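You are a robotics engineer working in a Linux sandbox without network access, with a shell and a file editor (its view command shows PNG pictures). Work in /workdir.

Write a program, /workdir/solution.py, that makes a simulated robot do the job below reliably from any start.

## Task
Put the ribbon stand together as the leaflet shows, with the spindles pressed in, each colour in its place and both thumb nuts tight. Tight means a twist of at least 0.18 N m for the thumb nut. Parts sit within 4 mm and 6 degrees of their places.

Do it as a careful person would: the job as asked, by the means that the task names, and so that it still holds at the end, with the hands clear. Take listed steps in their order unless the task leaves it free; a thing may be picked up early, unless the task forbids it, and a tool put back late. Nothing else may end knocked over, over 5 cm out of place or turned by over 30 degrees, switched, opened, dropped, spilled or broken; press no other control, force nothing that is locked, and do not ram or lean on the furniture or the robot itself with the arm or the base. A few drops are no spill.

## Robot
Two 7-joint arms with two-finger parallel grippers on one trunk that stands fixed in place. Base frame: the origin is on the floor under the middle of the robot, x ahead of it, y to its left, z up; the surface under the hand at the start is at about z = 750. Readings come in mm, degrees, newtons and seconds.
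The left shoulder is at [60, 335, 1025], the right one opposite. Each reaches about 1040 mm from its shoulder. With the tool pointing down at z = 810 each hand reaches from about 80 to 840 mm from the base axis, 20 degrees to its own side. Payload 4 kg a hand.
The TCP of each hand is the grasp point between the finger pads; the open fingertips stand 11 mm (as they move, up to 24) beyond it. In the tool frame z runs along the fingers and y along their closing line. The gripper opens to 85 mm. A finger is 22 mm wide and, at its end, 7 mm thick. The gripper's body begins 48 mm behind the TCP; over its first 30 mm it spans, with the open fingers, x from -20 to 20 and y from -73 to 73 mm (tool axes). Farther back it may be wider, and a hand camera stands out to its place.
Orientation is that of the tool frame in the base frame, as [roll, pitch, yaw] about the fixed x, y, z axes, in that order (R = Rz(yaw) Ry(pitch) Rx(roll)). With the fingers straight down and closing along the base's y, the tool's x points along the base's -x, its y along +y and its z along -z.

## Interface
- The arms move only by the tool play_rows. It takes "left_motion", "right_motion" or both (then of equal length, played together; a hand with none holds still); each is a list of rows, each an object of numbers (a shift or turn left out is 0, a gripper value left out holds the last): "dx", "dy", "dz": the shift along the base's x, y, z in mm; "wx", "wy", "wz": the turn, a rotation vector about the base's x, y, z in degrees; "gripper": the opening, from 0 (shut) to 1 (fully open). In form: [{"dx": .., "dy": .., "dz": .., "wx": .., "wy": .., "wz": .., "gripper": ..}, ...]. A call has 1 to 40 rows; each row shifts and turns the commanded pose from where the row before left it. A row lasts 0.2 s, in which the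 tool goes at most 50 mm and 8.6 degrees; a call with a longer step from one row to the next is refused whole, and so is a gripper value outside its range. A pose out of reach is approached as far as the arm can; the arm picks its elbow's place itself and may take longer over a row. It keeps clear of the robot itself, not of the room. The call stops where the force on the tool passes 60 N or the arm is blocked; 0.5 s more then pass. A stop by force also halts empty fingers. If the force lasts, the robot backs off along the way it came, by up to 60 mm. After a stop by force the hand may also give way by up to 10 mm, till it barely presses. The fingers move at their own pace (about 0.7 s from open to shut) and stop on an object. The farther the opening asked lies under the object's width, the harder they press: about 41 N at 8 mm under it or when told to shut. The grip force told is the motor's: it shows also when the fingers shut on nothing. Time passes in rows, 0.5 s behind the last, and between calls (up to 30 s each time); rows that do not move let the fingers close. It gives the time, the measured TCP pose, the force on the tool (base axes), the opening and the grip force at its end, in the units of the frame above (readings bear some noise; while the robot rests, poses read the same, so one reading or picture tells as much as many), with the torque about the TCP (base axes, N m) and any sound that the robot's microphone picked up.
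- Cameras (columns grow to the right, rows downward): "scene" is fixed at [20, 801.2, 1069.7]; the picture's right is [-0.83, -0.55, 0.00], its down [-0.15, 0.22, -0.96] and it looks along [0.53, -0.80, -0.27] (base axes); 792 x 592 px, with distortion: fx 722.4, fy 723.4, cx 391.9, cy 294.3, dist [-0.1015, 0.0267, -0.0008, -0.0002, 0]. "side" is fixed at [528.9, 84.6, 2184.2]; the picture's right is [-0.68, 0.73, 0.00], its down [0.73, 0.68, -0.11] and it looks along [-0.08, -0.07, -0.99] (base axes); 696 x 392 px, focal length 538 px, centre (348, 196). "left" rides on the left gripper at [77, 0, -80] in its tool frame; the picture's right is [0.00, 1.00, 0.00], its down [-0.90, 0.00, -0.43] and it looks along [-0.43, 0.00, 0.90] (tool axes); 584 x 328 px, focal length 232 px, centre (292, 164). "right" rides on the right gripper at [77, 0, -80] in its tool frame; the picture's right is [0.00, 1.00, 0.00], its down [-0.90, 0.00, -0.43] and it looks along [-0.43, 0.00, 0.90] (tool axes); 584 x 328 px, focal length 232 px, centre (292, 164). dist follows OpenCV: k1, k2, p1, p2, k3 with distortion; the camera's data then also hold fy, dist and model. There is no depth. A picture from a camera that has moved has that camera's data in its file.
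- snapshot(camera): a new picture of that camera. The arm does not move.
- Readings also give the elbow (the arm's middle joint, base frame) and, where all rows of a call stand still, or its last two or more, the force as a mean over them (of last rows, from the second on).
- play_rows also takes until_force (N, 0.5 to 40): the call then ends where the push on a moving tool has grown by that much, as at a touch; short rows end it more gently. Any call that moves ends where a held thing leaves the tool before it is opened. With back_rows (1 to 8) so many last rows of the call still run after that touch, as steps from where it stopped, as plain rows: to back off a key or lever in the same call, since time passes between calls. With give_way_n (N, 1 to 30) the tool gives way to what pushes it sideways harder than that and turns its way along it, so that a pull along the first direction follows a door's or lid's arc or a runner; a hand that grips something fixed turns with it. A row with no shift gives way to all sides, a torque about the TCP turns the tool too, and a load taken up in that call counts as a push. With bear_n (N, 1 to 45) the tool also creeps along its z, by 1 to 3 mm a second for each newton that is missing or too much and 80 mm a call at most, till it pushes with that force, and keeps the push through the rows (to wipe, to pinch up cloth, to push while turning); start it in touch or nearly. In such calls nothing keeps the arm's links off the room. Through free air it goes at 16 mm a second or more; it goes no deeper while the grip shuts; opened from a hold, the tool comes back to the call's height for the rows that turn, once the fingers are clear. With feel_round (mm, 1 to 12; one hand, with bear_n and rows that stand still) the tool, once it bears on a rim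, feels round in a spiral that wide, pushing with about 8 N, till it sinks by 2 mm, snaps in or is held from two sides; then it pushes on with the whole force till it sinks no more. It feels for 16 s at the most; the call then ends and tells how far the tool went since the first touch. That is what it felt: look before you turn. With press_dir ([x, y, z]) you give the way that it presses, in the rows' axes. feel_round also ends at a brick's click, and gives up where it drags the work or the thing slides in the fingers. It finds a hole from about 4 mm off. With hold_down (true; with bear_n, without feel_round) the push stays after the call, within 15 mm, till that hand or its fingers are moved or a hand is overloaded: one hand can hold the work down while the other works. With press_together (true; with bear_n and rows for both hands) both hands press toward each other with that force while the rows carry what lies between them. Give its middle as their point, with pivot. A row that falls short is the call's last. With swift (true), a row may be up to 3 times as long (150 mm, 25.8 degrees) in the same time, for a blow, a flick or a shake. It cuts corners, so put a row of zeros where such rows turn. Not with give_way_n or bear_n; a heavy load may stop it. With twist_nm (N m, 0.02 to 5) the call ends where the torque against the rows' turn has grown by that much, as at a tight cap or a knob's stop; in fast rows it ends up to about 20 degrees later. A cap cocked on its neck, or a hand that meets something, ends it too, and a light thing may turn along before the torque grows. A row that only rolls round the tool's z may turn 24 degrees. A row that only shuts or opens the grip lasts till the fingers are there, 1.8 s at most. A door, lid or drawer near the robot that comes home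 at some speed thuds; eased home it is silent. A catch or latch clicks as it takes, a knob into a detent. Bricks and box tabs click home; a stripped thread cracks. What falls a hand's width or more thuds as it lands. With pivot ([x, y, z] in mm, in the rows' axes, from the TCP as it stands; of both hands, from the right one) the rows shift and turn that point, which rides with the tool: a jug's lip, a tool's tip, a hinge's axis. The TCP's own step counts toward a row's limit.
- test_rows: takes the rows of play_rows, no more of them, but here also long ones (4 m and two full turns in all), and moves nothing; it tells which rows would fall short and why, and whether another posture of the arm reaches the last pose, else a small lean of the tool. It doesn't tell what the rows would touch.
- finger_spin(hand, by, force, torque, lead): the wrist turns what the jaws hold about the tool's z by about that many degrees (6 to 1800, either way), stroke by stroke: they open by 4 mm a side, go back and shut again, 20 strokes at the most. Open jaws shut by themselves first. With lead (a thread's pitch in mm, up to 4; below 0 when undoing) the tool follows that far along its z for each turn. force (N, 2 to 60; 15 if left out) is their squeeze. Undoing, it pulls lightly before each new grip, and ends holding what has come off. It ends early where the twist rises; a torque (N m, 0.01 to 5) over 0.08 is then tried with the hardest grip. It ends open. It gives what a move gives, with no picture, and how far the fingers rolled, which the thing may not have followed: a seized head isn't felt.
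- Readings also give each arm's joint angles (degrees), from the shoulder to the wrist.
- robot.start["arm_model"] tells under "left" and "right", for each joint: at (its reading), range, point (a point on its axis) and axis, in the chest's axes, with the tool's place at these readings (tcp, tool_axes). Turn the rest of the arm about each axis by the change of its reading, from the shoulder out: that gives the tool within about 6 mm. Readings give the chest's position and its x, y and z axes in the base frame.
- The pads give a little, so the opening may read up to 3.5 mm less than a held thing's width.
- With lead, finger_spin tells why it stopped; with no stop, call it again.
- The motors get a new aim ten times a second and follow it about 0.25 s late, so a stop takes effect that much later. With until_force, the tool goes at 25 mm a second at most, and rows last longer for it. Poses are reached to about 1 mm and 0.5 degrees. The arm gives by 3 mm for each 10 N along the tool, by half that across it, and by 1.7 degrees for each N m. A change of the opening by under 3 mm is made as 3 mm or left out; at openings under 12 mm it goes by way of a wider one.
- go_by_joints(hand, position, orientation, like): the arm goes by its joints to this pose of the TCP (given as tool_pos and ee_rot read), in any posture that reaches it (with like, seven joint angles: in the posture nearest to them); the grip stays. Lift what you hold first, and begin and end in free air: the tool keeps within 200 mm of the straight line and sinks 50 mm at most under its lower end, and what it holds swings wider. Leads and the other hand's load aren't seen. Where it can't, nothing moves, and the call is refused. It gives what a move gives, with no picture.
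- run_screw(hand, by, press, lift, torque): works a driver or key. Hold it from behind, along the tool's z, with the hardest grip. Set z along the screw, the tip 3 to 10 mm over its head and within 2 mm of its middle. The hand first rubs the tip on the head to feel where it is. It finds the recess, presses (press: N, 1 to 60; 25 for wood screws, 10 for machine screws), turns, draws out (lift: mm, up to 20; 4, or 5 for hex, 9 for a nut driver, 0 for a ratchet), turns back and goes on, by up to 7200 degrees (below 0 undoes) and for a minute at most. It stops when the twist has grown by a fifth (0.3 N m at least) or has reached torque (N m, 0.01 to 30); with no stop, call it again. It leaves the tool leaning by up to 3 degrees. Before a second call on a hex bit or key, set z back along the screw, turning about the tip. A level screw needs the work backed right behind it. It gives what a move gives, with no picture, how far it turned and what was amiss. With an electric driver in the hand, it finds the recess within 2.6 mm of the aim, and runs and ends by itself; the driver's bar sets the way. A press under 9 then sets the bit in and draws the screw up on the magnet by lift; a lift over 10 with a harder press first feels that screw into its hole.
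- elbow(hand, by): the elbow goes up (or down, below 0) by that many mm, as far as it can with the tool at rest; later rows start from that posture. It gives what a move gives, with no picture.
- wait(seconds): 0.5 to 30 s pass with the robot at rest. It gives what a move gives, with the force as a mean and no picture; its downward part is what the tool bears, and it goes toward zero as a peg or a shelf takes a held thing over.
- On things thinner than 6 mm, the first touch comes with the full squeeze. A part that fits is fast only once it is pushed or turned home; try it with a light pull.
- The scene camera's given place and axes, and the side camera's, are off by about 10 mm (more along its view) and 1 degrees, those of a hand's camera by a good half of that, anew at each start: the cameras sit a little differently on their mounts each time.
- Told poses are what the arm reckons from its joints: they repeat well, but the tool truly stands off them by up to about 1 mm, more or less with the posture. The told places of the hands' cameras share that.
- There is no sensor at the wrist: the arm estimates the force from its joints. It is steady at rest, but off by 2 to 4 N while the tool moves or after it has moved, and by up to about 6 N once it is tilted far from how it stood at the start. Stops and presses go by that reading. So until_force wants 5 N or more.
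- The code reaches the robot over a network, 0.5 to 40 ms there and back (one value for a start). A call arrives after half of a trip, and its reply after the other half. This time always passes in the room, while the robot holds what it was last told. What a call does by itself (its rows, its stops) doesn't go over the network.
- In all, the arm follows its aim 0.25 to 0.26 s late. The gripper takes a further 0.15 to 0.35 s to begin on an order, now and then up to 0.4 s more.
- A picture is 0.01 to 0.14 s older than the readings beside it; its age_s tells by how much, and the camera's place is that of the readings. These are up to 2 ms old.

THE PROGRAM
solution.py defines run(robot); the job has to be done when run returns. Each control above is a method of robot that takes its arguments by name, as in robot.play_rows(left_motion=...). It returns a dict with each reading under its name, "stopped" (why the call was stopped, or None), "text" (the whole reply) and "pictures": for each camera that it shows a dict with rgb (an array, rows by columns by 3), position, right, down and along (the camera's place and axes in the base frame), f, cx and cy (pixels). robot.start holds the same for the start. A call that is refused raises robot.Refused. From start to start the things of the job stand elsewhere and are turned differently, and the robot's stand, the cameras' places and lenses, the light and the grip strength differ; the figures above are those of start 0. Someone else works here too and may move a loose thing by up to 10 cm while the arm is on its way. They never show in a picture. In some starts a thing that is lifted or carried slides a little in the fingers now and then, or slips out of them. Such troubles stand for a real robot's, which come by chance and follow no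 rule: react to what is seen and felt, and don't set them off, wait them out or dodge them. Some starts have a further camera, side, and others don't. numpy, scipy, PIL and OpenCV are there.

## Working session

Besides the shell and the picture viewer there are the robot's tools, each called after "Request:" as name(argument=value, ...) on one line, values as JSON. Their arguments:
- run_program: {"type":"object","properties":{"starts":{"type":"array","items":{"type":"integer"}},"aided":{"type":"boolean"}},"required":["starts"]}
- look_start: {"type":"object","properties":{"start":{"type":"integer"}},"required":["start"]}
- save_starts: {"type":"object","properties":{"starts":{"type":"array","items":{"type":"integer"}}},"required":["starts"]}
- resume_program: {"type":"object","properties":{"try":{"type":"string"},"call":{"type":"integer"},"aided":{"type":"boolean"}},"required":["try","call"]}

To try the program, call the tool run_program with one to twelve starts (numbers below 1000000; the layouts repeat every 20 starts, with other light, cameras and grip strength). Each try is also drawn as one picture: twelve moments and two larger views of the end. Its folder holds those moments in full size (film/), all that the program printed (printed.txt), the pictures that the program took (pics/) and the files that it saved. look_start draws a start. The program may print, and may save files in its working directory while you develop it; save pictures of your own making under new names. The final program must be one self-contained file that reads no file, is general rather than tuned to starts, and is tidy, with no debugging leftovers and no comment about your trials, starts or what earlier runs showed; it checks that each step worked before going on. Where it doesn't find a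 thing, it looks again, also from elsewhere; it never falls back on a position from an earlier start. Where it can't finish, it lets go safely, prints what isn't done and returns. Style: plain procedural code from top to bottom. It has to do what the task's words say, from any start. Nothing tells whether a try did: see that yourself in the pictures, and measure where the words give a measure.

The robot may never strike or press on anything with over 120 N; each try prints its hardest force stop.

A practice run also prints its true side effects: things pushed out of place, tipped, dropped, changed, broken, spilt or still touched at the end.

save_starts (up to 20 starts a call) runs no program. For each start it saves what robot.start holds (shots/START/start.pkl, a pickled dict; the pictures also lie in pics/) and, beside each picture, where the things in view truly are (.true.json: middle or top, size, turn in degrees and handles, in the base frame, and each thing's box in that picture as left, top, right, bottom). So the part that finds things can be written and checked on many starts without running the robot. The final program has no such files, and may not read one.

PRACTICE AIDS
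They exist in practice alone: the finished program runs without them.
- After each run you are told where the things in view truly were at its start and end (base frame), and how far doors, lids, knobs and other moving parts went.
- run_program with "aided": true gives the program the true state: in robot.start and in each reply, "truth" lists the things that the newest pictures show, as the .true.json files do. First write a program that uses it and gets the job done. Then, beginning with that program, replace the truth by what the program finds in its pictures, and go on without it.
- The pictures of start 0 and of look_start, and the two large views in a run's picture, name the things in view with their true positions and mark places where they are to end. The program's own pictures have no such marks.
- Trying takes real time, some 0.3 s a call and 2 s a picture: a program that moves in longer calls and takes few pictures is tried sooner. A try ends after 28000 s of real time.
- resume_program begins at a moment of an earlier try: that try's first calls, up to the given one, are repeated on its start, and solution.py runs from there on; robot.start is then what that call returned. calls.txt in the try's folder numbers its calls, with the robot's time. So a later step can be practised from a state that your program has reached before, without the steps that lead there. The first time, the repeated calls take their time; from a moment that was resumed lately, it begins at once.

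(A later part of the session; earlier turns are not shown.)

```bash
cd /workdir && cat src/c_find.py src/d_move.py
```

```text
# ---------------------------------------------------------------- finding things

# The ranges of hue, saturation and brightness of each spool's label, taken relative to the flange beside it.
LABELS = dict(
    white=((195, 255), (.015, .16), (1, 1.25)), black=((-60, 300), (0, .22), (.1, .48)), pink=((-48, -10), (.14, .5), (.7, 1.1)),
    red=((-9, 8), (.45, .85), (.55, 1.05)), brown=((10, 34), (.25, .65), (.3, .8)), orange=((14, 44), (.35, .9), (.8, 1.1)),
    yellow=((44, 68), (.2, .85), (.85, 1.1)), green=((110, 155), (.28, .7), (.4, .9)), blue=((208, 238), (.38, .85), (.6, 1.05)),
    purple=((252, 288), (.3, .7), (.4, .95)))
LEAST_QUALITY = dict(stand=.4, bar=.45, guide=.5, spindle=.45, nut=.42, white=.35)


def spool_colour(thing, views):
    """The colour of the spool whose top lies where this thing's top does, or None if there is none."""
    circles = [np.r_[0, 0, SPOOL_HEIGHTS[thing['kind']]] + radius * ring(0, 0, 0, 1, .2)[:, :3] for radius in (24.8, 18.5, 3)]
    circles = [thing['at'] + circle @ thing['axes'].T for circle in circles]
    ratios = []
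    for view in views:
        flange, label, hole = (sample(view['rgb'], project(view, circle)) for circle in circles)
        shown = [visible(circle, view, known_things([thing])) for circle in circles]
        both = shown[0] & shown[1]
        if both.mean() > .3:
            cream = np.median(flange[both], 0)
            has_hole = shown[2].mean() < .3 or thing['state'] == 'placed' or np.percentile(hole[shown[2]], 30) < .6 * cream.mean()
            if has_hole and cream.min() > max(60, .68 * cream.max()):
                ratios.append(np.median(label[both] / (flange[both] + 1), 0))
    if not ratios:
        return None
    hue, saturation, brightness = colorsys.rgb_to_hsv(*np.median(ratios, 0))
    tint = ((hue * 360 + 60) % 360 - 60, saturation, brightness)
    return next((colour for colour, ranges in LABELS.items() if all(a <= x <= b for x, (a, b) in zip(tint, ranges))), None)


def looks_right(thing, views, expected=False):
    """Whether a fitted thing has edges and colours enough to be the real one. Where it is expected, less will do."""
    kind = thing['kind']
    if thing['quality'] < LEAST_QUALITY.get(kind, .45) or thing['seen'] < 20:
        return False
    if kind in LABELS:
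        colour = spool_colour(thing, views)
        return colour == kind or (expected and colour is None and thing['quality'] > .6)
    probes = dict(stand=rectangle(0, 0, BASE_TOP, 48, 138), bar=rectangle(0, 0, 12, 10, 138), guide=rectangle(0, 0, 40, 1, 65),
                  nut=ring(0, 0, 14.3, 10), spindle=ring(0, 0, 119, 1))[kind]
    shown = colours_at(thing, probes, views)
    tints = [np.median(colours, 0) + 1 for colours in shown]
    if kind in ('stand', 'bar'):
        return any(r > g > b and b < .8 * r for r, g, b in tints)
    if kind == 'nut':
        return any(b < .88 * min(r, g) and r > .95 * g for r, g, b in tints)
    return all(tint.min() > .6 * tint.max() for tint in tints) or kind == 'spindle'


def floor_under(thing, views):
    """The height of what a loose round thing stands on: the green table or a grey tray."""
    shape = SHAPES[thing['kind']]
    shown = colours_at(thing, ring(0, 0, 0, max(rod[2] for rod in shape['rods']) + 4), views)
    green = np.mean([np.mean(c[:, 2] < .75 * c[:, 1]) for c in shown]) if shown else 0
    return TABLE if green > .6 else TRAY


def settle(thing, views, kind, floor):
    """Refits a found thing as this kind on this floor, with its top on the same line of sight."""
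    top = thing['at'] + UP * SHAPES[thing['kind']]['edges'][:, 2].max()
    height = SHAPES[kind]['edges'][:, 2].max()
    places = [unproject(view, project(view, top), floor + height) for view in views if visible(top[None], view, [])[0]]
    thing.update(kind=kind, at=np.r_[np.mean(places or [top], 0)[:2], floor])
    thing['quality'], thing['seen'] = fit([thing], views, flat_moves(thing), 3)


def find_spools(views, region, found):
    """Adds the upright spools in the region to those found so far, keeping the best seen one of each colour."""
    for thing in candidates('red', views, region, 9, TRAY + 3) + candidates('white', views, region, 9, TRAY):
        colour = spool_colour(thing, views) if thing['quality'] > .25 else None
        if colour and (colour == 'white') == (thing['kind'] == 'white'):
            settle(thing, views, colour, TRAY)
            if floor_under(thing, views) == TABLE:
                settle(thing, views, colour, TABLE)
            if looks_right(thing, views) and thing['quality'] * thing['seen'] > found.get(colour, {}).get('weight', 0):
                found[colour] = dict(thing, weight=thing['quality'] * thing['seen'])
    return found


def find(kind, views, region):
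    """The things of a kind in the region that aren't known yet, the likeliest first."""
    found = []
    for thing in candidates(kind, views, region, 2 if kind == 'stand' else 8, TABLE if kind in ('stand', 'bar') else TRAY):
        if kind == 'nut' and thing['quality'] > .25 and floor_under(thing, views) == TABLE:
            settle(thing, views, kind, TABLE)
        if looks_right(thing, views):
            found.append(thing)
    return sorted(found, key=lambda thing: -thing['quality'])


def around(point, reach):
    return (max(WORKSPACE[0], point[0] - reach), min(WORKSPACE[1], point[0] + reach),
            max(WORKSPACE[2], point[1] - reach), min(WORKSPACE[3], point[1] + reach))


def note(thing, found):
    thing.update(at=found['at'], axes=found['axes'], quality=found['quality'], state='loose')


def spot(thing, views, region):
    """Finds a loose thing in the views: where it was last seen, or else in the region. Returns whether it did."""
    thing['state'] = 'lost'
    if 'at' in thing:
        trial = dict(thing)
        trial['quality'], trial['seen'] = fit([trial], views, flat_moves(trial), 4)
        if looks_right(trial, views, expected=True):
            note(thing, trial)
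            return True
    if thing['kind'] in SPOOL_HEIGHTS:
        for colour, found in find_spools(views, region, {}).items():
            if things[colour]['state'] in ('loose', 'lost'):
                note(things[colour], found)
    else:
        for found in find(thing['kind'], views, region)[:1]:
            note(thing, found)
    return thing['state'] == 'loose'


def spot_stand(views):
    """Finds the stand, with all that is on it, in the views. Returns whether it did."""
    stand = things['stand']
    group = [stand] + [thing for thing in things.values() if thing['state'] == 'placed']
    before, slides = dict(stand), SLIDES[:2] + [(0, 0, .5, 0, 0, 0)]

    def set_stand(place):
        stand.update(at=np.r_[place['at'][:2], TABLE], axes=place['axes'])
        for thing in group[1:]:
            thing.update(seated(thing))

    def fit_stand(place, span, least_seen):
        set_stand(place)
        quality, seen = fit(group, views, slides + flat_moves(stand)[2:], span)
        return quality * (seen > least_seen), seen, dict(stand)

    quality, seen, best = fit_stand(before, 4, 40)
    turn = wrapped(heading(best['axes'][:, 0]) - heading(before['axes'][:, 0]))
    if quality < .42:
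        for thing in group:
            thing['state'] = 'lost'
        places = candidates('stand', views, around(before['at'], 280), 3, TABLE)
        for thing in group:
            thing['state'] = 'loose' if thing is stand else 'placed'
        quality, seen, best = max((fit_stand(place, 3, 100) for place in places), key=lambda entry: entry[0], default=(0, 0, None))
    elif abs(turn) < 2.5:  # The less a picture shows of the stand, the less it tells about a small turn.
        set_stand(dict(best, axes=about_z(-turn / (1 + (seen / 400) ** 2)) @ best['axes']))
        fit(group, views, slides, 1)
        best = dict(stand)
    set_stand(before if quality < .42 else best)
    return quality >= .42


def spot_in_hand(thing, view):
    """Measures how a held thing sits between the fingers. Its height and tilt are only changed if it clearly slid."""
    tool = tool_axes(view['pose'])
    arm = thing['at'] - view['pose'][:3] - tool[:, 2] * 12
    size = max(60, np.linalg.norm(SHAPES[thing['kind']]['edges'][:, :3], axis=1).max())
    level = [np.r_[np.cross(tool[:, 1], UP), 0, 0, 0]]
    sliding = [np.r_[np.cross(tool[:, 1], arm), tool[:, 1]] / size, np.r_[UP, 0, 0, 0]]
    sideways = [np.r_[tool[:, 1], 0, 0, 0], np.r_[np.cross(UP, arm), UP] / size / 2][:1 + bool(SHAPES[thing['kind']]['boxes'])]
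    kept, slid = dict(thing), dict(thing)
    for trial, moves, span in ((kept, level, 4), (slid, level + sliding, 8)):
        fit([trial], [view], moves, span)
        trial['quality'], trial['seen'] = fit([trial], [view], moves + sideways, 1)
    tilt = math.degrees(Rotation.from_matrix(slid['axes'].T @ kept['axes']).magnitude())
    changed = abs(slid['at'][2] - kept['at'][2]) > 2.5 or tilt > 2.5
    gain = (slid['quality'] * slid['seen'] - kept['quality'] * kept['seen']) / max(1, slid['seen'], kept['seen'])
    best = slid if changed and gain > (.03 if thing['blocked'] else .15) else kept
    if best['quality'] > .35:
        thing.update(at=best['at'], axes=best['axes'], grip=((best['at'] - view['pose'][:3]) @ tool, tool.T @ best['axes']))
    return best['quality'] > .35


def calibrate(hand, views):
    """Corrects the camera's mount till the spools stand at the same places in all views. Returns the misfit left."""
    offset, axes = state['mount'][hand]
    sightings = []
    for view in views:
        for thing in candidates('red', [view], WORKSPACE, 7, TRAY + 3):
            quality, seen = fit([thing], [view], SLIDES, 1)
            quality, seen = fit([thing], [view], SLIDES, 0)
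            colour = spool_colour(thing, [view]) if quality > .55 and seen > 90 else None
            top = (thing['at'] + UP * SPOOL_HEIGHTS['red'] - view['eye']) @ view['axes']
            if colour not in (None, 'white') and np.linalg.norm(top) < 420:
                sightings.append((view, colour, top, TRAY + SPOOL_HEIGHTS[colour]))
    colours = np.array([s[1] for s in sightings])
    if len(sightings) < len(set(colours)) + 5:
        return math.inf

    def misfit(x):
        state['mount'][hand] = offset + x[:3], axes @ Rotation.from_rotvec(x[3:], degrees=True).as_matrix()
        for view in views:
            place_camera(view, *state['mount'][hand])
        tops = [view['eye'] + view['axes'] @ top for view, _, top, _ in sightings]
        places = np.array([unproject(view, project(view, top), z)[:2] for (view, _, _, z), top in zip(sightings, tops)])
        places -= [places[colours == colour].mean(0) for colour in colours]
        heights = np.array([top[2] - s[3] for s, top in zip(sightings, tops)])
        return np.r_[places.ravel(), heights / 10, x[:3] / 20, x[3:] / 2]

    correction = least_squares(misfit, np.zeros(6), loss='soft_l1', f_scale=.4).x
    return float(np.median(np.abs(misfit(correction)[:2 * len(sightings)])))


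# ---------------------------------------------------------------- moving

SHOULDERS = dict(left=np.array([60., 335., 1025.]), right=np.array([60., -335., 1025.]))
CLEAR = TABLE + STUD_TOP + 12


def pose_of(position, axes, near_yaw):
    yaw, pitch, roll = Rotation.from_matrix(axes @ np.diag([1., -1., -1.])).as_euler('ZYX', degrees=True)
    return np.r_[position, near_yaw + wrapped(yaw - near_yaw), -pitch, roll]


def measured(hand):
    axes = Rotation.from_euler('xyz', state['reading'][hand + '_ee_rot'], degrees=True).as_matrix()
    return pose_of(state['reading'][hand + '_tool_pos'], axes, state['aim'][hand][3])


def opening(hand):
    return state['reading'][hand + '_opening']


def azimuth(hand, point):
    return heading(point[:3] - SHOULDERS[hand])


def wrist(hand, pose):
    """Where the wrist is, from the shoulder."""
    return pose[:3] - 309.5 * tool_axes(pose)[:, 2] - SHOULDERS[hand]


def reaches(hand, pose):
    return 270 < np.linalg.norm(wrist(hand, pose)) < 720 and abs(pose[3] - azimuth(hand, pose)) < 125


def within_reach(hand, pose):
    """The pose, shifted level toward or away from the shoulder as far as the arm needs."""
    x, y, z = wrist(hand, pose)
    distance = np.clip(math.hypot(x, y), 310, math.sqrt(705 ** 2 - z ** 2))
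    return pose + np.array([x, y, 0, 0, 0, 0]) * (distance / math.hypot(x, y) - 1)


def raised(pose, by):
    return pose + [0, 0, by, 0, 0, 0]


def at_least(pose, z):
    return raised(pose, max(0, z - pose[2]))


def holds(hand, thing):
    return -5 < opening(hand) - GRIPS[thing['kind']][0] < 3


def play(hand, rows, **options):
    """Plays rows with one hand and keeps track of what it holds and hears. Returns why it was stopped, if it was."""
    for i in range(0, len(rows), 40):
        state['reading'] = state['robot'].play_rows(**{hand + '_motion': rows[i:i + 40]}, **options)
        state['snaps'] += 'snap' in str(state['reading'].get('heard'))
        if state['reading']['stopped']:
            break
    for thing in things.values():
        if thing['state'] == 'held' and thing['hand'] == hand:
            pose, (offset, axes) = measured(hand), thing['grip']
            thing['at'], thing['axes'] = pose[:3] + tool_axes(pose) @ offset, tool_axes(pose) @ axes
            thing['state'] = 'held' if holds(hand, thing) else 'lost'
    return state['reading']['stopped']


def move(hand, poses, step=40, width=None, rest=1, trim=.4, **options):
    """Moves along straight lines through the poses, resting at each. Returns whether the hand got there.

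    The next move makes up for the share trim of what the hand ends off its aim."""
    rows, last = [], state['aim'][hand]
    for pose in poses:
        count = math.ceil(max(np.linalg.norm((pose - last)[:3]) / step, np.linalg.norm((pose - last)[3:]) / 8))
        path = np.linspace(last, pose, count + 1)
        for a, b in zip(path, path[1:]):
            turn = Rotation.from_matrix(tool_axes(b) @ tool_axes(a).T).as_rotvec(degrees=True)
            rows.append(dict(zip(('dx', 'dy', 'dz', 'wx', 'wy', 'wz'), np.r_[(b - a)[:3], turn].tolist())))
        rows, last = rows + [{} for _ in range(rest if count else 0)], pose
    rows = rows or [{}]
    if width is not None:
        rows[0]['gripper'] = min(1, width / 85)
    stopped = play(hand, rows, **options)
    state['aim'][hand] = last
    error = measured(hand) - last
    arrived = not stopped and np.abs(error).max() < 3.5
    state['aim'][hand] = last + error * (trim if arrived else 1)
    return arrived


def set_fingers(hand, width):
    play(hand, [{'gripper': min(1, width / 85)}])


def bear(hand, force, turns=(0,) * 10, **options):
    """Presses straight down with a force, and meanwhile makes these small turns about the vertical."""
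    play(hand, [{'wz': turn} for turn in turns], bear_n=force, press_dir=[0, 0, -1], **options)
    state['aim'][hand] = measured(hand)


def plain_posture(hand, pose):
    """Goes by the joints to a high pose, so that the elbow ends up on top and no joint is near its end."""
    orientation = Rotation.from_matrix(tool_axes(pose)).as_euler('xyz', degrees=True)
    try:
        state['reading'] = state['robot'].go_by_joints(hand=hand, position=pose[:3].tolist(), orientation=orientation.tolist(),
                                                       like=[0, 25, 0, 75, 0, 70, 0])
    except state['robot'].Refused:
        move(hand, [pose])
        return
    state['aim'][hand] = pose
    state['aim'][hand] = measured(hand)


def travel(hand, goal, width=None):
    """Goes to a pose at a height at which the hand and its load clear everything, after the other hand has made room.

    Returns whether the hand got there."""
    if state['working'] not in (None, hand):
        park(state['working'])
    state['working'] = hand
    loads = [min(t['at'][2], contour(t, t['at'] + UP)[0][:, 2].min()) for t in things.values() if t['state'] == 'held']
    height = CLEAR + max([28] + [state['aim'][hand][2] - z for z in loads])
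    for attempt in range(3):
        if attempt == 2:
            move(hand, [at_least(state['aim'][hand], height + 70)])
            plain_posture(hand, np.r_[SHOULDERS[hand][:2] + [450, 0], height + 70, 0, 0, 0])
        if state['aim'][hand][2] < height - 3 and np.abs(state['aim'][hand] - goal).max() > 8:
            move(hand, [at_least(state['aim'][hand], height)], step=25)
        start, end = state['aim'][hand], at_least(goal, state['aim'][hand][2] if attempt == 1 else height)
        middle = within_reach(hand, (start + end) / 2)
        detour = [middle] if np.linalg.norm(middle - (start + end) / 2) > 25 else []
        if move(hand, detour + [end, goal], width=width, rest=2):
            return True
    return False


def park(hand):
    """Draws a hand back to its own side."""
    side = 1 if hand == 'left' else -1
    travel(hand, np.array([400, side * 430, CLEAR + 45, side * 45, 0, 0.]))
    state['working'] = None


def look(hand):
    picture = state['robot'].snapshot(camera=hand)['pictures'][hand]
    return make_view(hand, picture, measured(hand), opening(hand))


def viewpoint(hand, point, height, yaw, lean):
    """The pose at this height from which the camera sees the point just ahead of the fingers."""
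    pose = np.array([0, 0, height, yaw, lean, 0.])
    offset, axes = state['mount'][hand]
    eye, ray = tool_axes(pose) @ offset, tool_axes(pose) @ axes @ [0, -.14, 1]
    pose[:2] = (point - eye - ray * (point[2] - height - eye[2]) / ray[2])[:2]
    return within_reach(hand, pose)


def look_round(hand, point, angles, height=940):
    """Pictures of a point from several sides, given as pairs of yaw and lean."""
    views = []
    for yaw, lean in angles:
        travel(hand, viewpoint(hand, point, height, yaw, lean), width=85)
        views.append(look(hand))
    return views
```

```bash
cd /workdir && cat src/e_plan.py src/f_job.py
```

```text
# ---------------------------------------------------------------- choosing a grip

# Each kind's width, the height at which it is gripped, how far that lies from the fingertips and how far off its middle.
GRIPS = dict(spindle=(12, 79, 12, (0,)), guide=(8, 34, 5, (-41, 41)), bar=(28, 9, 5, (0, -55, 55)), nut=(26, 11.3, 6, (0,)),
             **{colour: (56, height - 5, 8, (0,)) for colour, height in SPOOL_HEIGHTS.items()})
# The height on the stand at which each kind's foot first meets what it goes on or into.
ENTRIES = dict(spindle=BASE_TOP, guide=34, bar=STUD_TOP, nut=STUD_TOP, **dict.fromkeys(SPOOL_HEIGHTS, SPINDLE_FOOT + 119))
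WIDE_ROOM, NARROW_ROOM = 16, 8


def gripper_points(widths):
    """Points all over the gripper at these openings, in the tool's axes."""
    points = []
    for outline, x0, x1 in gripper_parts(widths[0])[:6] + gripper_parts(widths[1]):
        corners = np.maximum(np.array([(0, y, z) for y, z in outline], float), [0, -200, -130])
        rim = np.vstack([corners, polyline(corners, 7)[:, :3]])
        points += [rim + [x, 0, 0] for x in np.linspace(x0, x1, 2 + (x1 - x0) // 8)]
        points += [rim * scale + corners.mean(0) * (1 - scale) + [x, 0, 0] for x in (x0, x1) for scale in (.7, .4, .1)]
    return np.vstack(points)


def lifts_needed(points, obstacles, margins):
    """How far the points would have to rise to stand above the obstacles, made wider by each of the margins."""
    lifts = np.full(len(margins), -100.)
    for thing in obstacles:
        shape, (x, y, z) = SHAPES[thing['kind']], ((points - thing['at']) @ thing['axes']).T
        solids = [(np.hypot(x - cx, y - cy) - radius, top) for cx, cy, radius, _, top in shape['rods']]
        solids += [(np.maximum(np.abs(x - cx) - hx, np.abs(y - cy) - hy), top) for cx, cy, hx, hy, _, top in shape['boxes']]
        for distance, top in solids:
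            lifts = np.maximum(lifts, [top + 2 - z[distance < margin].min(initial=1000) for margin in margins])
    return lifts


def grip_pose(thing, offset, yaw, lean):
    """The pose in which the hand grips the thing, with the fingertips clear of what the thing stands on."""
    width, height, inset, _ = GRIPS[thing['kind']]
    height = max(height, 2.5 + inset * math.cos(math.radians(lean)) + 11 * math.sin(math.radians(lean)))
    if thing['kind'] == 'guide':  # The finger links, 47 mm up, have to pass between two spools.
        offset += 47 * math.tan(math.radians(lean))
    offset *= np.sign(about_z(yaw)[:, 0] @ thing['axes'][:, 1])
    pose = np.array([0, 0, 0, yaw, lean, 0.])
    pose[:3] = thing['at'] + thing['axes'] @ [0, offset, height] - tool_axes(pose)[:, 2] * (fingertip(width) - inset)
    return pose


def square_yaw(thing, yaw):
    """The yaw nearest to this one at which the fingers close squarely on the thing."""
    if len(flat_moves(thing)) == 2:
        return yaw
    return yaw + wrapped(2 * (heading(thing['axes'][:, 1]) - yaw)) / 2


def grip_options(hand, thing, offset, lean, room, drop):
    """The reachable poses, each with its cost, in which the hand can hold the thing, at most drop above where it is."""
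    width = GRIPS[thing['kind']][0]
    points = gripper_points((width, width + room))
    near = [t for t in known_things() if t['name'] != thing['name']
            and np.linalg.norm((t['at'] - thing['at'])[:2]) < (330 if SHAPES[t['kind']]['boxes'] else 170)]
    ahead = azimuth(hand, thing['at'])
    options = []
    for yaw in sorted({round(square_yaw(thing, ahead + turn), 3) for turn in range(-120, 121, 8)}):
        pose = grip_pose(thing, offset, yaw, lean)
        high = raised(pose, CLEAR - thing['at'][2])
        if reaches(hand, pose) and reaches(hand, high):
            lifts = np.maximum(0, lifts_needed(points @ tool_axes(pose).T + pose[:3], near, (1.2, 4.5, 9)))
            if lifts[0] <= drop:
                strain = max(0, np.linalg.norm(wrist(hand, high)) - 690) / 15 + ((yaw - ahead) / 100) ** 2
                crowding = min(3, lifts[1] - lifts[0]) + min(3, lifts[2] - lifts[1]) / 2
                failures = sum(h == hand and abs(p - pose)[:3].max() < 50 and abs(p - pose)[3:].max() < 20 for h, p in thing['failures'])
                options.append((strain + crowding + lifts[0] / 10 + 3 * failures, pose, max(lifts[0], min(drop, lifts[1]))))
    return options


def seated(thing):
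    """The thing as it will sit on the stand."""
    stand = things['stand']
    return dict(thing, at=stand['at'] + stand['axes'] @ thing['seat'], axes=stand['axes'])


def leave_options(hand, thing, offset, lean):
    """The poses in which the hand can let go of the thing on its seat, or as little above it as the fingers need."""
    drop = min(55, max(0, ENTRIES[thing['kind']] - thing['seat'][2] - 8)) if thing['kind'] != 'spindle' else 0
    return grip_options(hand, seated(thing), offset, lean, NARROW_ROOM, drop)


def choose_grip(thing):
    """The hand and the poses that best take the thing from where it is to its seat, or None if there are none."""
    plans = []
    for lean, room, offset, hand in itertools.product((0, 8, 15, 24, 34), (WIDE_ROOM, NARROW_ROOM), GRIPS[thing['kind']][3], HANDS):
        extra = lean / 6 + abs(offset) / 50 + 3 * (room == NARROW_ROOM)
        if plans and extra > min(plan['cost'] for plan in plans):
            continue
        takes = grip_options(hand, thing, offset, lean, room, 0)
        leaves = leave_options(hand, thing, offset, lean) if takes else []
        plans += [dict(hand=hand, offset=offset, lean=lean, room=room, take=take, leave=leave, drop=lift,
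                       cost=take_cost + leave_cost + extra + abs(take[3] - leave[3]) / 150)
                  for (take_cost, take, _), (leave_cost, leave, lift) in itertools.product(takes, leaves)]
    return min(plans, key=lambda plan: plan['cost'], default=None)


def choose_strokes(nut):
    """The hand, the lean and the range of yaws that best turn a nut: upright if an arm reaches it so."""
    for lean in (0, 20, 28, 34):
        ranges = []
        for hand in HANDS:
            yaws = azimuth(hand, nut['at']) + np.arange(-75, 76, 5)
            yaws = [yaw for yaw in yaws if reaches(hand, raised(grip_pose(nut, 0, yaw, lean), 10))]
            if len(yaws) > (20 if lean < 34 else 4):
                ranges.append((np.linalg.norm(wrist(hand, grip_pose(nut, 0, np.mean(yaws), lean))), hand, max(yaws), min(yaws)))
        if ranges:
            return lean, *min(ranges)[1:]
    return None


# ---------------------------------------------------------------- the job

def list_parts():
    """Enters the stand and, in the leaflet's order, each part with its seat on the stand."""
    seats = [(f'spindle {i + 1}', 'spindle', (SPINDLE_X, y, SPINDLE_FOOT)) for i, y in enumerate(SPINDLE_YS)]
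    for level, (stack, y) in itertools.product(range(4), zip(STACKS, SPINDLE_YS)):
        below = sum(SPOOL_HEIGHTS[colour] for colour in stack[:level])
        seats += [(colour, colour, (SPINDLE_X, y, COLLAR_TOP + below)) for colour in stack[level:level + 1]]
    seats += [('guide', 'guide', (GUIDE_X, 0, BASE_TOP)), ('bar', 'bar', (SPINDLE_X, 0, POST_TOP))]
    seats += [(f'nut {i + 1}', 'nut', (SPINDLE_X, y, STUD_TOP - 4)) for i, y in enumerate(POST_YS)]
    things.clear()
    things['stand'] = dict(name='stand', kind='stand', state='lost')
    for name, kind, seat in seats:
        things[name] = dict(name=name, kind=kind, seat=np.array(seat, float), state='lost', failures=[], turned=0,
                            fast=kind not in ('spindle', 'nut'))
    return list(things.values())[1:]


def take_readings(robot):
    """Notes where the hands and their cameras are at the start."""
    state.update(robot=robot, reading=robot.start, working=None)
    for hand in HANDS:
        arm = robot.start['arm_model'][hand]
        state['aim'][hand] = np.array([0, 0, 0, math.copysign(180, arm['at'][6] * arm['axis'][6][2]), 0, 0])
        pose = state['aim'][hand] = measured(hand)
        picture, tool = robot.start['pictures'][hand], tool_axes(pose)
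        axes = Rotation.from_matrix(np.array([picture['right'], picture['down'], picture['along']]).T).as_matrix()
        state['mount'][hand] = (picture['position'] - pose[:3]) @ tool, tool.T @ axes


def survey():
    """Looks over the table, calibrates both hand cameras on the spools, and finds the stand and the parts."""
    views, spools, regions = {}, {}, {}
    for hand, y in zip(HANDS, (320, -200)):
        plain_posture(hand, np.array([540, y, 1020, 0, 25, 0.]))
        views[hand] = [look(hand)]
        find_spools(views[hand], WORKSPACE, spools)
    places = np.array([spool['at'] for spool in spools.values()]).reshape(-1, 3)
    for hand, side in zip(HANDS, (1, -1)):
        own = places[side * (places[:, 1] - places[:, 1].mean()) > 0] if len(places) > 5 else []
        if not len(own):
            return False
        middle, state['working'] = np.median(own, 0), None
        views[hand] += look_round(hand, middle + [20, 0, 20], [(-65, 25), (0, 0), (65, 25)], 930)
        if calibrate(hand, views[hand]) > .6:
            views[hand] = look_round(hand, middle + [20, 0, 20], [(75, 10), (30, 25), (-30, 0), (-75, 20)], 930)
            if calibrate(hand, views[hand]) > 1:
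                return False
        regions[hand] = (middle[0] - 120, middle[0] + 220, middle[1] - 190, middle[1] + 190)
    park('left')
    for name in ('stand', 'bar'):
        spot(things[name], views['left'] + views['right'], WORKSPACE)
    spools = {}
    for hand in HANDS:
        find_spools(views[hand], regions[hand], spools)
    for colour, found in spools.items():
        note(things[colour], found)
    for kind in ('guide', 'spindle', 'nut'):
        found = sorted((thing for hand in HANDS for thing in find(kind, views[hand], regions[hand])), key=lambda thing: -thing['quality'])
        for thing in (thing for thing in things.values() if thing['kind'] == kind):
            if found:
                note(thing, found[0])
                found = [other for other in found if np.linalg.norm(other['at'] - thing['at']) > 22]
    return all([search(thing) for thing in things.values() if thing['state'] == 'lost'])


def nearer_hand(point):
    return min(HANDS, key=lambda hand: np.linalg.norm(point - SHOULDERS[hand]))


def search(thing):
    """Looks for a thing from two sides: first about where it was last, then all over the table."""
    others = [other['at'] for other in known_things()]
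    x, y, _ = np.median(others, 0) if others else (500, 50, 0)
    places = [thing['at']] if 'at' in thing else []
    places += [np.array([x + dx, y + dy, TRAY]) for dy in (0, 300, -280) for dx in (-60, 90)]
    for place in places:
        hand, place = nearer_hand(place), np.r_[place[:2], TRAY + 20]
        views = look_round(hand, place, [(azimuth(hand, place) + turn, 15) for turn in (-40, 40)], 960)
        if spot(thing, views, around(place, 280 if SHAPES[thing['kind']]['boxes'] else 170)):
            return True
    return False


def take(thing, plan):
    """Picks a thing up, looking at it twice on the way down. Leaves it held, or else loose or lost."""
    hand, width = plan['hand'], GRIPS[thing['kind']][0]
    planned, top = thing['at'], thing['at'][2] + max(SHAPES[thing['kind']]['edges'][:, 2])
    middle = np.r_[planned[:2], (planned[2] + top) / 2]
    if not travel(hand, viewpoint(hand, middle, CLEAR + 35, *plan['take'][3:5]), width=width + plan['room'] + 20):
        thing['failures'].append((hand, plan['take']))
        return
    for near in (False, True):
        if not spot(thing, [look(hand)], around(planned, 260 if SHAPES[thing['kind']]['boxes'] else 160)):
            thing['failures'].append((hand, plan['take']))
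            return
        pose = grip_pose(thing, plan['offset'], square_yaw(thing, plan['take'][3]), plan['lean'])
        if np.abs(pose - plan['take']).max() > 6:
            return
        if near:
            move(hand, [at_least(pose, top + 36)], width=width + plan['room'])
            move(hand, [pose], step=5, until_force=8)
        else:
            move(hand, [at_least(pose, CLEAR + 30), at_least(pose, top + 42)], step=22, width=width + plan['room'])
    short = measured(hand)[2] - pose[2]
    if 1.5 < short < 5:
        move(hand, [raised(state['aim'][hand], 1.5)])
    if short < 5 and np.abs(measured(hand) - pose)[[0, 1, 3]].max() < 3:
        set_fingers(hand, 0)
        if holds(hand, thing):
            now = measured(hand)
            tool = tool_axes(now)
            centred = ((thing['at'] - now[:3]) @ tool) * [1, 0, 1]
            turn = about_z(now[3] - square_yaw(thing, now[3]))
            thing.update(state='held', hand=hand, grip=(centred, tool.T @ turn @ thing['axes']), origin=pose, blocked=False)
            move(hand, [raised(pose, 22)], step=8)
            return
        set_fingers(hand, width + plan['room'])
    thing['failures'].append((hand, plan['take']))
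    move(hand, [at_least(state['aim'][hand], CLEAR + 30)], step=20)


def seat_pose(thing, near):
    """The pose, turned like the given one, in which the held thing sits on its seat."""
    offset, axes = thing['grip']
    tool, stand = tool_axes(near), things['stand']
    upright = Rotation.align_vectors([UP], [tool @ axes[:, 2]])[0].as_matrix()
    tool = upright @ tool
    if SHAPES[thing['kind']]['boxes']:
        tool = about_z(wrapped(2 * (heading(stand['axes'][:, 0]) - heading(tool @ axes[:, 0]))) / 2) @ tool
    return pose_of(seated(thing)['at'] - tool @ offset, tool, near[3])


def toward_hand(guide, pose):
    """A shift of 1 mm along the seated guide, from its middle toward a hand in this pose."""
    along = things['stand']['axes'][:, 1]
    return np.r_[along * np.sign(along @ (pose[:3] - seated(guide)['at'])), 0, 0, 0]


def line_up(thing, plan, height):
    """Measures the held thing against the stand in one picture and brings it over its seat, its foot at this height.

    The guide is kept 4 mm short of the nearer channel's end. Returns the pose that seats it so, or None on a mishap."""
    hand = plan['hand']
    if thing['state'] != 'held':
        return None
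    view = look(hand)
    if thing['kind'] != 'guide' or thing['blocked']:
        spot_in_hand(thing, view)
    if not spot_stand([view]):
        return None
    pose = seat_pose(thing, plan['leave'])
    if thing['kind'] == 'guide':
        pose -= 4 * toward_hand(thing, pose)
    above = raised(pose, height - thing['seat'][2])
    if np.abs(above - state['aim'][hand])[[0, 1, 3]].max() > 15:
        return None
    move(hand, [at_least(above, state['aim'][hand][2]), above], step=20)
    return pose if thing['state'] == 'held' and np.abs(measured(hand) - above).max() < 3 else None


def lower(hand, pose, force):
    """Goes down to a pose, or till something stays in the way. Returns how far above the pose the hand ends."""
    for _ in range(3):
        before = measured(hand)[2]
        if move(hand, [pose], step=5, until_force=force) or abs(measured(hand)[2] - before) < 1.5 or measured(hand)[2] - pose[2] < 2:
            break
        stopped_at = measured(hand)[2]
        move(hand, [raised(state['aim'][hand], 3)])
        move(hand, [at_least(pose, stopped_at - 4)], step=2, until_force=force)
        if measured(hand)[2] > stopped_at - 1.5:
            break
    return measured(hand)[2] - pose[2]


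def insert(thing, plan, pose):
    """Lowers the held thing into its seat, feeling for the hole if it lands beside it. Returns whether it is in."""
    hand, kind, snaps = plan['hand'], thing['kind'], state['snaps']
    depth = ENTRIES[kind] - thing['seat'][2]
    goal = raised(pose, 5.5 if kind == 'guide' else plan['drop'] or -.5)
    entered = pose[2] + depth - min(10, max(2.2, depth * .35))
    lower(hand, goal, 7)
    if measured(hand)[2] > entered and thing['state'] == 'held':
        bear(hand, 20 if kind == 'spindle' else 9, feel_round=4 if kind == 'spindle' else 3)
        if kind != 'spindle' and goal[2] + 2 < measured(hand)[2] < entered:
            lower(hand, np.r_[state['aim'][hand][:2], goal[2], state['aim'][hand][3:]], 7)
    if kind == 'bar':
        entered = pose[2] + 5
        if measured(hand)[2] > entered and thing['state'] == 'held':  # One end is on its stud, the other has to find its own.
            bear(hand, 7, turns=[.3] * 6 + [-.3] * 12 + [.3] * 6)
    if thing['state'] != 'held' or (measured(hand)[2] > entered and state['snaps'] == snaps):
        thing['blocked'] = True
        return False
    if kind == 'guide':  # With the nearer end against its channel's end, the other one is over its own channel.
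        move(hand, [at_least(state['aim'][hand], goal[2]) + 10 * toward_hand(thing, pose)], step=2, trim=0, until_force=9)
    if kind == 'spindle':
        for force in (26, 32, 38, 44):
            if state['snaps'] == snaps:
                bear(hand, force)
        thing['fast'] = state['snaps'] > snaps
    return True


def place(thing, plan):
    """Carries the held thing to its seat and lets go of it there. Leaves it placed, or else still held or lost."""
    hand, entry = plan['hand'], ENTRIES[thing['kind']]
    options = leave_options(hand, thing, plan['offset'], plan['lean'])
    if options:
        _, plan['leave'], plan['drop'] = min(options, key=lambda option: option[0] + abs(option[1][3] - plan['leave'][3]) / 150)
    pose = None
    if options and travel(hand, raised(seat_pose(thing, plan['leave']), CLEAR - TABLE - thing['seat'][2])):
        for height in (entry + 12, entry + 4)[thing['kind'] in SPOOL_HEIGHTS:]:
            pose = line_up(thing, plan, height)
            if pose is None:
                break
    if pose is None:
        thing['failures'].append((hand, plan['leave']))
    elif insert(thing, plan, pose):
        set_fingers(hand, GRIPS[thing['kind']][0] + NARROW_ROOM)
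        thing.update(seated(thing), state='placed')
    move(hand, [at_least(state['aim'][hand], CLEAR + 30)], step=20)


def fit_near_seat(thing, views):
    """A copy of the thing, moved from its seat onto the edges in the views. A long one may also have an end up."""
    trial = seated(thing)
    across, along, _ = trial['axes'].T
    if SHAPES[thing['kind']]['boxes']:
        fit([trial], views, [np.r_[along, 0, 0, 0] * 1.3, np.r_[UP, 0, 0, 0] * .8, np.r_[0, 0, 0, across] / 130], 14)
    trial['quality'], trial['seen'] = fit([trial], views, flat_moves(trial), 1)
    return trial


def seen_seated(thing, hand):
    """Looks, from more sides if need be, whether a thing sits on its seat. Leaves it placed, or else loose or lost."""
    (yaw, lean), views, trial = state['aim'][hand][3:5], [], None
    for yaw in yaw + np.array([0, 45, 90]) * math.copysign(1, azimuth(hand, thing['at']) - yaw):
        thing.update(seated(thing), state='loose')
        point, side = thing['at'] + 20 * UP, about_z(yaw)[:, 1]
        if SHAPES[thing['kind']]['boxes']:  # Only a slanting view shows whether an end is up.
            point -= side * (side @ thing['axes'][:, 0]) * (1000 - thing['at'][2]) / 2
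        view = look_round(hand, point, [(yaw, lean)], CLEAR + 45)
        views += view * spot_stand(view)
        thing.update(seated(thing), state='lost')
        trial = fit_near_seat(thing, views)
        if looks_right(trial, views, expected=True) and np.linalg.norm(trial['at'] - thing['at']) < 4:
            thing['state'] = 'placed'
            return True
    if looks_right(trial, views, expected=True):
        note(thing, trial)
    return False


def note_turn(nut, angle):
    """Notes that a nut was turned down its stud by this angle, as far as the bar lets it."""
    nut['turned'] += angle
    nut['seat'][2] = max(POST_TOP + 12, nut['seat'][2] - angle / 360)
    nut.update(seated(nut))


def felt_twists(hand, stroke):
    """Makes a stroke step by step, and returns the torque against it at each step."""
    twists = []
    for pose in stroke:
        move(hand, [pose], rest=0, trim=0)
        twists.append(state['reading'][hand + '_torque'][2])
    return twists


def turn_leaning(nut, hand, lean, first, last):
    """Screws a nut down with a leaning hand, stroke by stroke, till it twists back firmly. Returns whether it did."""
    yaws = np.linspace(first, last, math.ceil((first - last) / 7.5) + 1)
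    stroke = [grip_pose(nut, 0, yaw, lean) for yaw in yaws]
    free, twists = np.mean(felt_twists(hand, stroke[1:])), []
    for _ in range(int(3600 / (first - last))):
        stroke = [grip_pose(nut, 0, yaw, lean) for yaw in yaws]
        move(hand, stroke[::-1], rest=0)
        set_fingers(hand, 0)
        if not holds(hand, nut):
            break
        if nut['turned'] > 1700:
            twists += felt_twists(hand, stroke[1:])
        else:
            move(hand, stroke[1:], rest=0, trim=0)
        if not holds(hand, nut):
            break
        set_fingers(hand, GRIPS['nut'][0] + 10)
        note_turn(nut, first - last)
        if nut['turned'] > 2500 and np.mean(twists[-24:]) - free > .17:
            return True
    return False


def spin_upright(nut, hand):
    """Screws a nut down with an upright hand till it has run down its stud and twists back. Returns whether it did."""
    for _ in range(5):
        state['reading'] = state['robot'].finger_spin(hand=hand, by=900, torque=.25, lead=1, force=25)
        state['aim'][hand][3] = azimuth(hand, nut['at'])
        state['aim'][hand] = measured(hand)
        note_turn(nut, abs(state['reading']['fingers rolled']))
        if state['reading']['stopped']:
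            break
    return 'twist' in str(state['reading']['stopped']) and nut['turned'] > 1700


def tighten(nut):
    """Screws a nut that sits on its stud down tight. Returns whether it is."""
    strokes = choose_strokes(nut)
    if not strokes:
        return False
    lean, hand, first, last = strokes
    yaw = first if lean else (first + last) / 2
    travel(hand, raised(grip_pose(nut, 0, yaw, lean), 35), width=GRIPS['nut'][0] + WIDE_ROOM)
    if not spot_stand([look(hand)]):
        return False
    pose = grip_pose(nut, 0, yaw, lean)
    move(hand, [raised(pose, 15)])
    tight = lower(hand, pose, 8) < 3 and (turn_leaning(nut, hand, lean, first, last) if lean else spin_upright(nut, hand))
    set_fingers(hand, GRIPS['nut'][0] + WIDE_ROOM)
    move(hand, [at_least(state['aim'][hand], CLEAR + 40)], step=20)
    return tight


def fit_part(thing):
    """Brings one part from wherever it is to its seat. Returns whether it is there."""
    plan = None
    for _ in range(10):
        if thing['state'] == 'lost' and not search(thing):
            return False
        if thing['state'] == 'loose':
            plan = choose_grip(thing)
            if plan is None:
                return False
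            take(thing, plan)
        if thing['state'] == 'held':
            place(thing, plan)
        at_seat = np.linalg.norm((thing['at'] - seated(thing)['at'])[:2]) < 15
        if thing['state'] in ('placed', 'lost') and at_seat and seen_seated(thing, plan['hand']):
            return True
    return False


def let_go():
    """Sets down what is still held where it was taken, and draws the working hand back."""
    for thing in things.values():
        if thing['state'] == 'held':
            hand = thing['hand']
            travel(hand, raised(thing['origin'], 25))
            lower(hand, thing['origin'], 7)
            set_fingers(hand, GRIPS[thing['kind']][0] + WIDE_ROOM)
    if state['working']:
        park(state['working'])


def run(robot):
    parts = list_parts()
    take_readings(robot)
    try:
        for part in parts if survey() else []:
            if not fit_part(part):
                break
            if part['kind'] == 'nut':
                part['fast'] = tighten(part) or tighten(part)
    except robot.Refused as refusal:
        print('The robot refused a move:', refusal)
    let_go()
    undone = [part['name'] + (' (not fast)' if part['state'] == 'placed' else '') for part in parts
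              if part['state'] != 'placed' or not part['fast']]
    print('Not done: ' + ', '.join(undone) if undone else 'The ribbon stand is put together.')
```

```bash
cd /workdir && cat src/z_dev.py; cat off.py mont.py lg.sh sec.sh ed.py build.sh exp_long.py; ls runs | tail -30
```

```text
# ---- development logging (not part of the final program)
import pickle as _pickle, time as _time, traceback as _tb, copy as _copy
np.set_printoptions(precision=1, suppress=True, linewidth=200)
_L, _S = [], []
def _log(*a):
    _L.append(f"{state['reading']['clock']:7.1f} " + ' '.join(map(str, a)))
def _wrap(name, before=None, after=None):
    f = globals()[name]
    def g(*a, **k):
        if before: before(*a, **k)
        r = f(*a, **k)
        if after: after(r, *a, **k)
        return r
    globals()[name] = g
def _extra():
    r = state['reading']
    return ' '.join(l for l in r['text'].split('\n') if not l.startswith(('clock', 'left_', 'right_', 'chest', 'left joints', 'right joints')))[:200]
def _moved(r, hand, poses, **k):
    rd = state['reading']
    _log('  move', hand[0], poses[-1], 'err', measured(hand) - poses[-1], 'F', rd[hand + '_ft_force'], 'o', opening(hand), 'el', np.round(rd[hand + '_joint angles']).astype(int), k.get('until_force', ''), _extra())
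_wrap('move', after=_moved)
_wrap('plain_posture', after=lambda r, h, p: _moved(r, h, [p]))
_wrap('set_fingers', after=lambda r, h, w: _log('  fingers', h[0], w, '->', opening(h), 'Tz', state['reading'][h + '_torque'][2], _extra()))
_wrap('bear', after=lambda r, h, f, **k: _log('  bear', h[0], f, k, r, measured(h), _extra()))
def _truth(thing):
    key = {'stand': 'base', 'bar': 'top bar'}.get(thing['kind'], thing['kind'])
    ts = [t for t in state.get('truth') or [] if key in t['name']]
    if not ts or 'at' not in thing: return ''
    h = {'stand': 137, 'spindle': 119, 'bar': 12, 'guide': 40}.get(thing['kind']) or SPOOL_HEIGHTS.get(thing['kind'], 14)
    c = thing['at'] + thing['axes'][:, 2] * h / 2
    t = min(ts, key=lambda t: np.linalg.norm(c - t['centre']))
    return f"vs truth {c - t['centre']} tilt {t.get('tilt')}"
def _look(hand):
    r = state['robot'].snapshot(camera=hand)
    p = r['pictures'][hand]
    state['truth'] = r.get('truth')
    _S.append(dict(p, cam=hand, truth=r.get('truth'), pose=measured(hand), opening=opening(hand), things=_copy.deepcopy(things), mount=dict(state['mount']), clock=state['reading']['clock'], tag=_tb.extract_stack()[-2].name))
    _log('  look', len(_S) - 1, hand[0], _S[-1]['tag'])
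    return make_view(hand, p, measured(hand), opening(hand))
look = _look
_Q = [None]
_wrap('fit', after=lambda r, *a: _Q.__setitem__(0, f'q{r[0]:.2f} n{r[1]}'))
def _tilt(t): return round(math.degrees(math.acos(min(1, t['axes'][2, 2]))), 1)
_wrap('spot', after=lambda r, t, *a: _log(' spot', t['name'], r, t.get('at'), f"q{t.get('quality', 0):.2f}", _Q[0], _truth(t)))
_wrap('spot_stand', after=lambda r, v: _log(' stand', r, things['stand']['at'], round(heading(things['stand']['axes'][:, 0]), 2), _Q[0], _truth(things['stand'])))
_G = [None]
_wrap('spot_in_hand', before=lambda t, v: _G.__setitem__(0, t['at']), after=lambda r, t, v: _log(' inhand', t['name'], r, 'shift', (t['at'] - _G[0]) @ tool_axes(v['pose']), 'tilt', _tilt(t), _Q[0], _truth(t)))
_wrap('calibrate', after=lambda r, h, v: _log(' calibrate', h, round(r, 2), state['mount'][h][0]))
_wrap('choose_grip', after=lambda r, t: _log('PLAN', t['name'], r))
_wrap('survey', after=lambda r: _log('SURVEY', r, [(t['name'], t['at'].round(), round(t['quality'], 2)) for t in things.values() if 'at' in t]))
_wrap('search', before=lambda t: _log('SEARCH', t['name']))
_wrap('take', after=lambda r, t, p: _log('TAKE', t['name'], t['state']))
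_wrap('place', after=lambda r, t, p: _log('PLACE', t['name'], t['state'], t.get('fast', '')))
_wrap('seen_seated', after=lambda r, t, h: _log('SEATED', t['name'], r, t['state'], _Q[0], _truth(t)))
_wrap('spin_upright', after=lambda r, t, h: _log(' spin', r, measured(h), _extra()))
_wrap('felt_twists', after=lambda r, h, s: _log(' TWISTS', r, round(np.mean(r), 3), opening(h)))
_wrap('tighten', after=lambda r, t: _log('TIGHT', t['name'], r))
_run = run
def run(robot):
    try:
        _run(robot)
    except BaseException:
        _L.append(_tb.format_exc()); print(_tb.format_exc()[-600:])
    open('log.txt', 'w').write('\n'.join(_L) + '\n')
    _pickle.dump(_S, open('shots.pkl', 'wb'))
    print('clock', state['reading']['clock'], 'pictures', len(_S))
import pickle,glob,time,numpy as np,cv2
from core import *
import core
from mont import mont
np.set_printoptions(precision=2,suppress=True,linewidth=170)
a=np.arcsin(.43); M0=np.array([[0,1,0],[-np.cos(a),0,-np.sin(a)],[-np.sin(a),0,np.cos(a)]]).T
def load(d):
    s=pickle.load(open(d+'/shots.pkl','rb'))
    for h in HANDS: state['mount'][h]=(np.array([77,0,-80.]),M0)
    things.clear()
    return s
def V(p): return make_view(p['cam'],p,p['pose'],p['opening'])
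def truth(s):
    T={}
    for p in s:
        for t in p['truth'] or []: T[t['name'],tuple(t['centre'])]=t
    return list(T.values())
def draw(v,group,scale=2,blockers=None):
    im=cv2.resize(v['rgb'].clip(0,255).astype(np.uint8),None,fx=scale,fy=scale,interpolation=cv2.INTER_CUBIC)
    cs,_=cv2.findContours((cv2.resize(v['free'],None,fx=scale,fy=scale)>.5).astype(np.uint8),cv2.RETR_LIST,cv2.CHAIN_APPROX_SIMPLE); cv2.drawContours(im,cs,-1,(255,0,255),1)
    for t in group:
        P,_=contour(t,v['eye']); k=visible(P,v,known_things(group))
        for q in project(v,P[k]): cv2.circle(im,tuple((((q+.5)*scale-.5)*16).round().astype(int)),12,(0,255,255),-1,cv2.LINE_AA,4)
    return im
def restore(p):
    import copy
    things.clear(); things.update(copy.deepcopy(p['things'])); state['mount'].update(p['mount'])
    return V(p)
def crop(v,group,point,half=45,scale=6,gamma=1,raw=None):
    c=project(v,point).round().astype(int)
    src=v['rgb'] if raw is None else raw.astype(np.float32)
    im=cv2.getRectSubPix((255*(src/255).clip(0,1)**gamma).astype(np.uint8),(2*half+1,2*half+1),tuple(map(float,c)))
    im=cv2.resize(im,None,fx=scale,fy=scale,interpolation=cv2.INTER_CUBIC)
    for t in group:
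        P,_=contour(t,v['eye']); k=visible(P,v,known_things(group))
        for q in project(v,P[k])-c+half: cv2.circle(im,tuple((((q+.5)*scale-.5)*16).round().astype(int)),20,(255,0,0),-1,cv2.LINE_AA,4)
    return im
import cv2,numpy as np
def mont(ims,cols,path,scale=1.0,labels=None):
    out=[]
    for i,a in enumerate(ims):
        a=np.ascontiguousarray(a)
        if a.dtype!=np.uint8: a=np.clip(a,0,255).astype(np.uint8)
        if a.ndim==2: a=cv2.cvtColor(a,cv2.COLOR_GRAY2RGB)
        if scale!=1: a=cv2.resize(a,None,fx=scale,fy=scale,interpolation=cv2.INTER_CUBIC if scale>1 else cv2.INTER_AREA)
        a=a.copy()
        t=str(labels[i]) if labels is not None else str(i)
        cv2.putText(a,t,(4,14),cv2.FONT_HERSHEY_SIMPLEX,0.45,(0,0,0),3); cv2.putText(a,t,(4,14),cv2.FONT_HERSHEY_SIMPLEX,0.45,(255,255,0),1)
        out.append(a)
    H=max(a.shape[0] for a in out); W=max(a.shape[1] for a in out)
    rows=(len(out)+cols-1)//cols
    M=np.zeros((rows*H,cols*W,3),np.uint8)
    for i,a in enumerate(out): M[i//cols*H:i//cols*H+a.shape[0],i%cols*W:i%cols*W+a.shape[1]]=a
    cv2.imwrite(path,M[...,::-1])
#!/bin/bash
# compact view of a log: lg.sh dir from to
sed -n "${2:-1},${3:-9999}p" $1/log.txt | sed -E 's/ el \[[^]]*\]//; s/stopped in row [0-9]+ \((left|right) hand\): /STOP /; s/the force on the tool changed.*/force/; s/array|np.float64//g; s/ +/ /g; s/\[ /[/g; s/\. / /g' | cut -c1-${W:-190}
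#!/bin/bash
# sec.sh run 'from pattern' lines
n=$(grep -n "$2" runs/$1/log.txt | head -1 | cut -d: -f1); ./lg.sh runs/$1 $((n+${4:-0})) $((n+$3))
def sub(path, old, new):
    path='/workdir/src/'+path; s=open(path).read(); assert s.count(old)==1,(path,old[:60],s.count(old)); open(path,'w').write(s.replace(old,new))
def between(path, a, b, new):
    path='/workdir/src/'+path; s=open(path).read(); i=s.index(a); j=s.index(b,i) if b else len(s); open(path,'w').write(s[:i]+new+s[j:])
#!/bin/bash
cd /workdir; cat src/[a-y]_*.py > core.py
if [ "$1" = dev ]; then cat core.py src/z_dev.py > solution.py; fi
if [ "$1" = final ]; then cp core.py solution.py; fi

# ---- experiment: guide and bar with induced errors
_ERR = [None]
_seat_pose = seat_pose
def seat_pose(thing, near):
    pose = _seat_pose(thing, near)
    if _ERR[0] is not None:
        dx, dy, dyaw = _ERR[0]
        d = things['stand']['axes'] @ [dx, 0, 0] + dy * toward_hand(thing, pose + np.r_[things['stand']['axes'][:, 1], 0, 0, 0])[:3]
        pose = pose + np.r_[d, dyaw, 0, 0]
    return pose
_wrap('insert', after=lambda r, *a: (_ERR.__setitem__(0, None), _log('INSERT', r)))
def _run(robot):
    parts = list_parts(); take_readings(robot)
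    if not survey(): print('survey failed'); return
    out = []
    for name, errs in (('guide', [(0, 0, 0), (0, 3.5, 0), (0, -3.5, 0), (3.5, 0, 0), (0, -8, 0)]), ('bar', [(0, 0, 0), (0, 0, .7), (2.2, 0, 0), (0, 2.2, 0)])):
        for e in errs:
            t = things[name]; _ERR[0] = e; t0 = state['reading']['clock']; n0 = len(_L)
            _log('TRIAL', name, e)
            if t['state'] == 'placed': t['state'] = 'loose'
            ok = fit_part(t)
            out.append(f"{name}{e}:{ok}/{sum('INSERT' in l for l in _L[n0:])}/{_truth(t)[9:]}")
            if not ok: break
    let_go()
    print(' | '.join(out))
015_start61
015_start62
015_start64
015_start65
015_start66
015_start67
015_start68
015_start69
015_start71
015_start72
015_start73
015_start76
016_start61
016_start62
016_start64
016_start67
016_start72
016_start73
017_start101
017_start103
017_start104
017_start110
017_start111
017_start112
017_start113
017_start114
017_start115
017_start117
017_start118
017_start119
```

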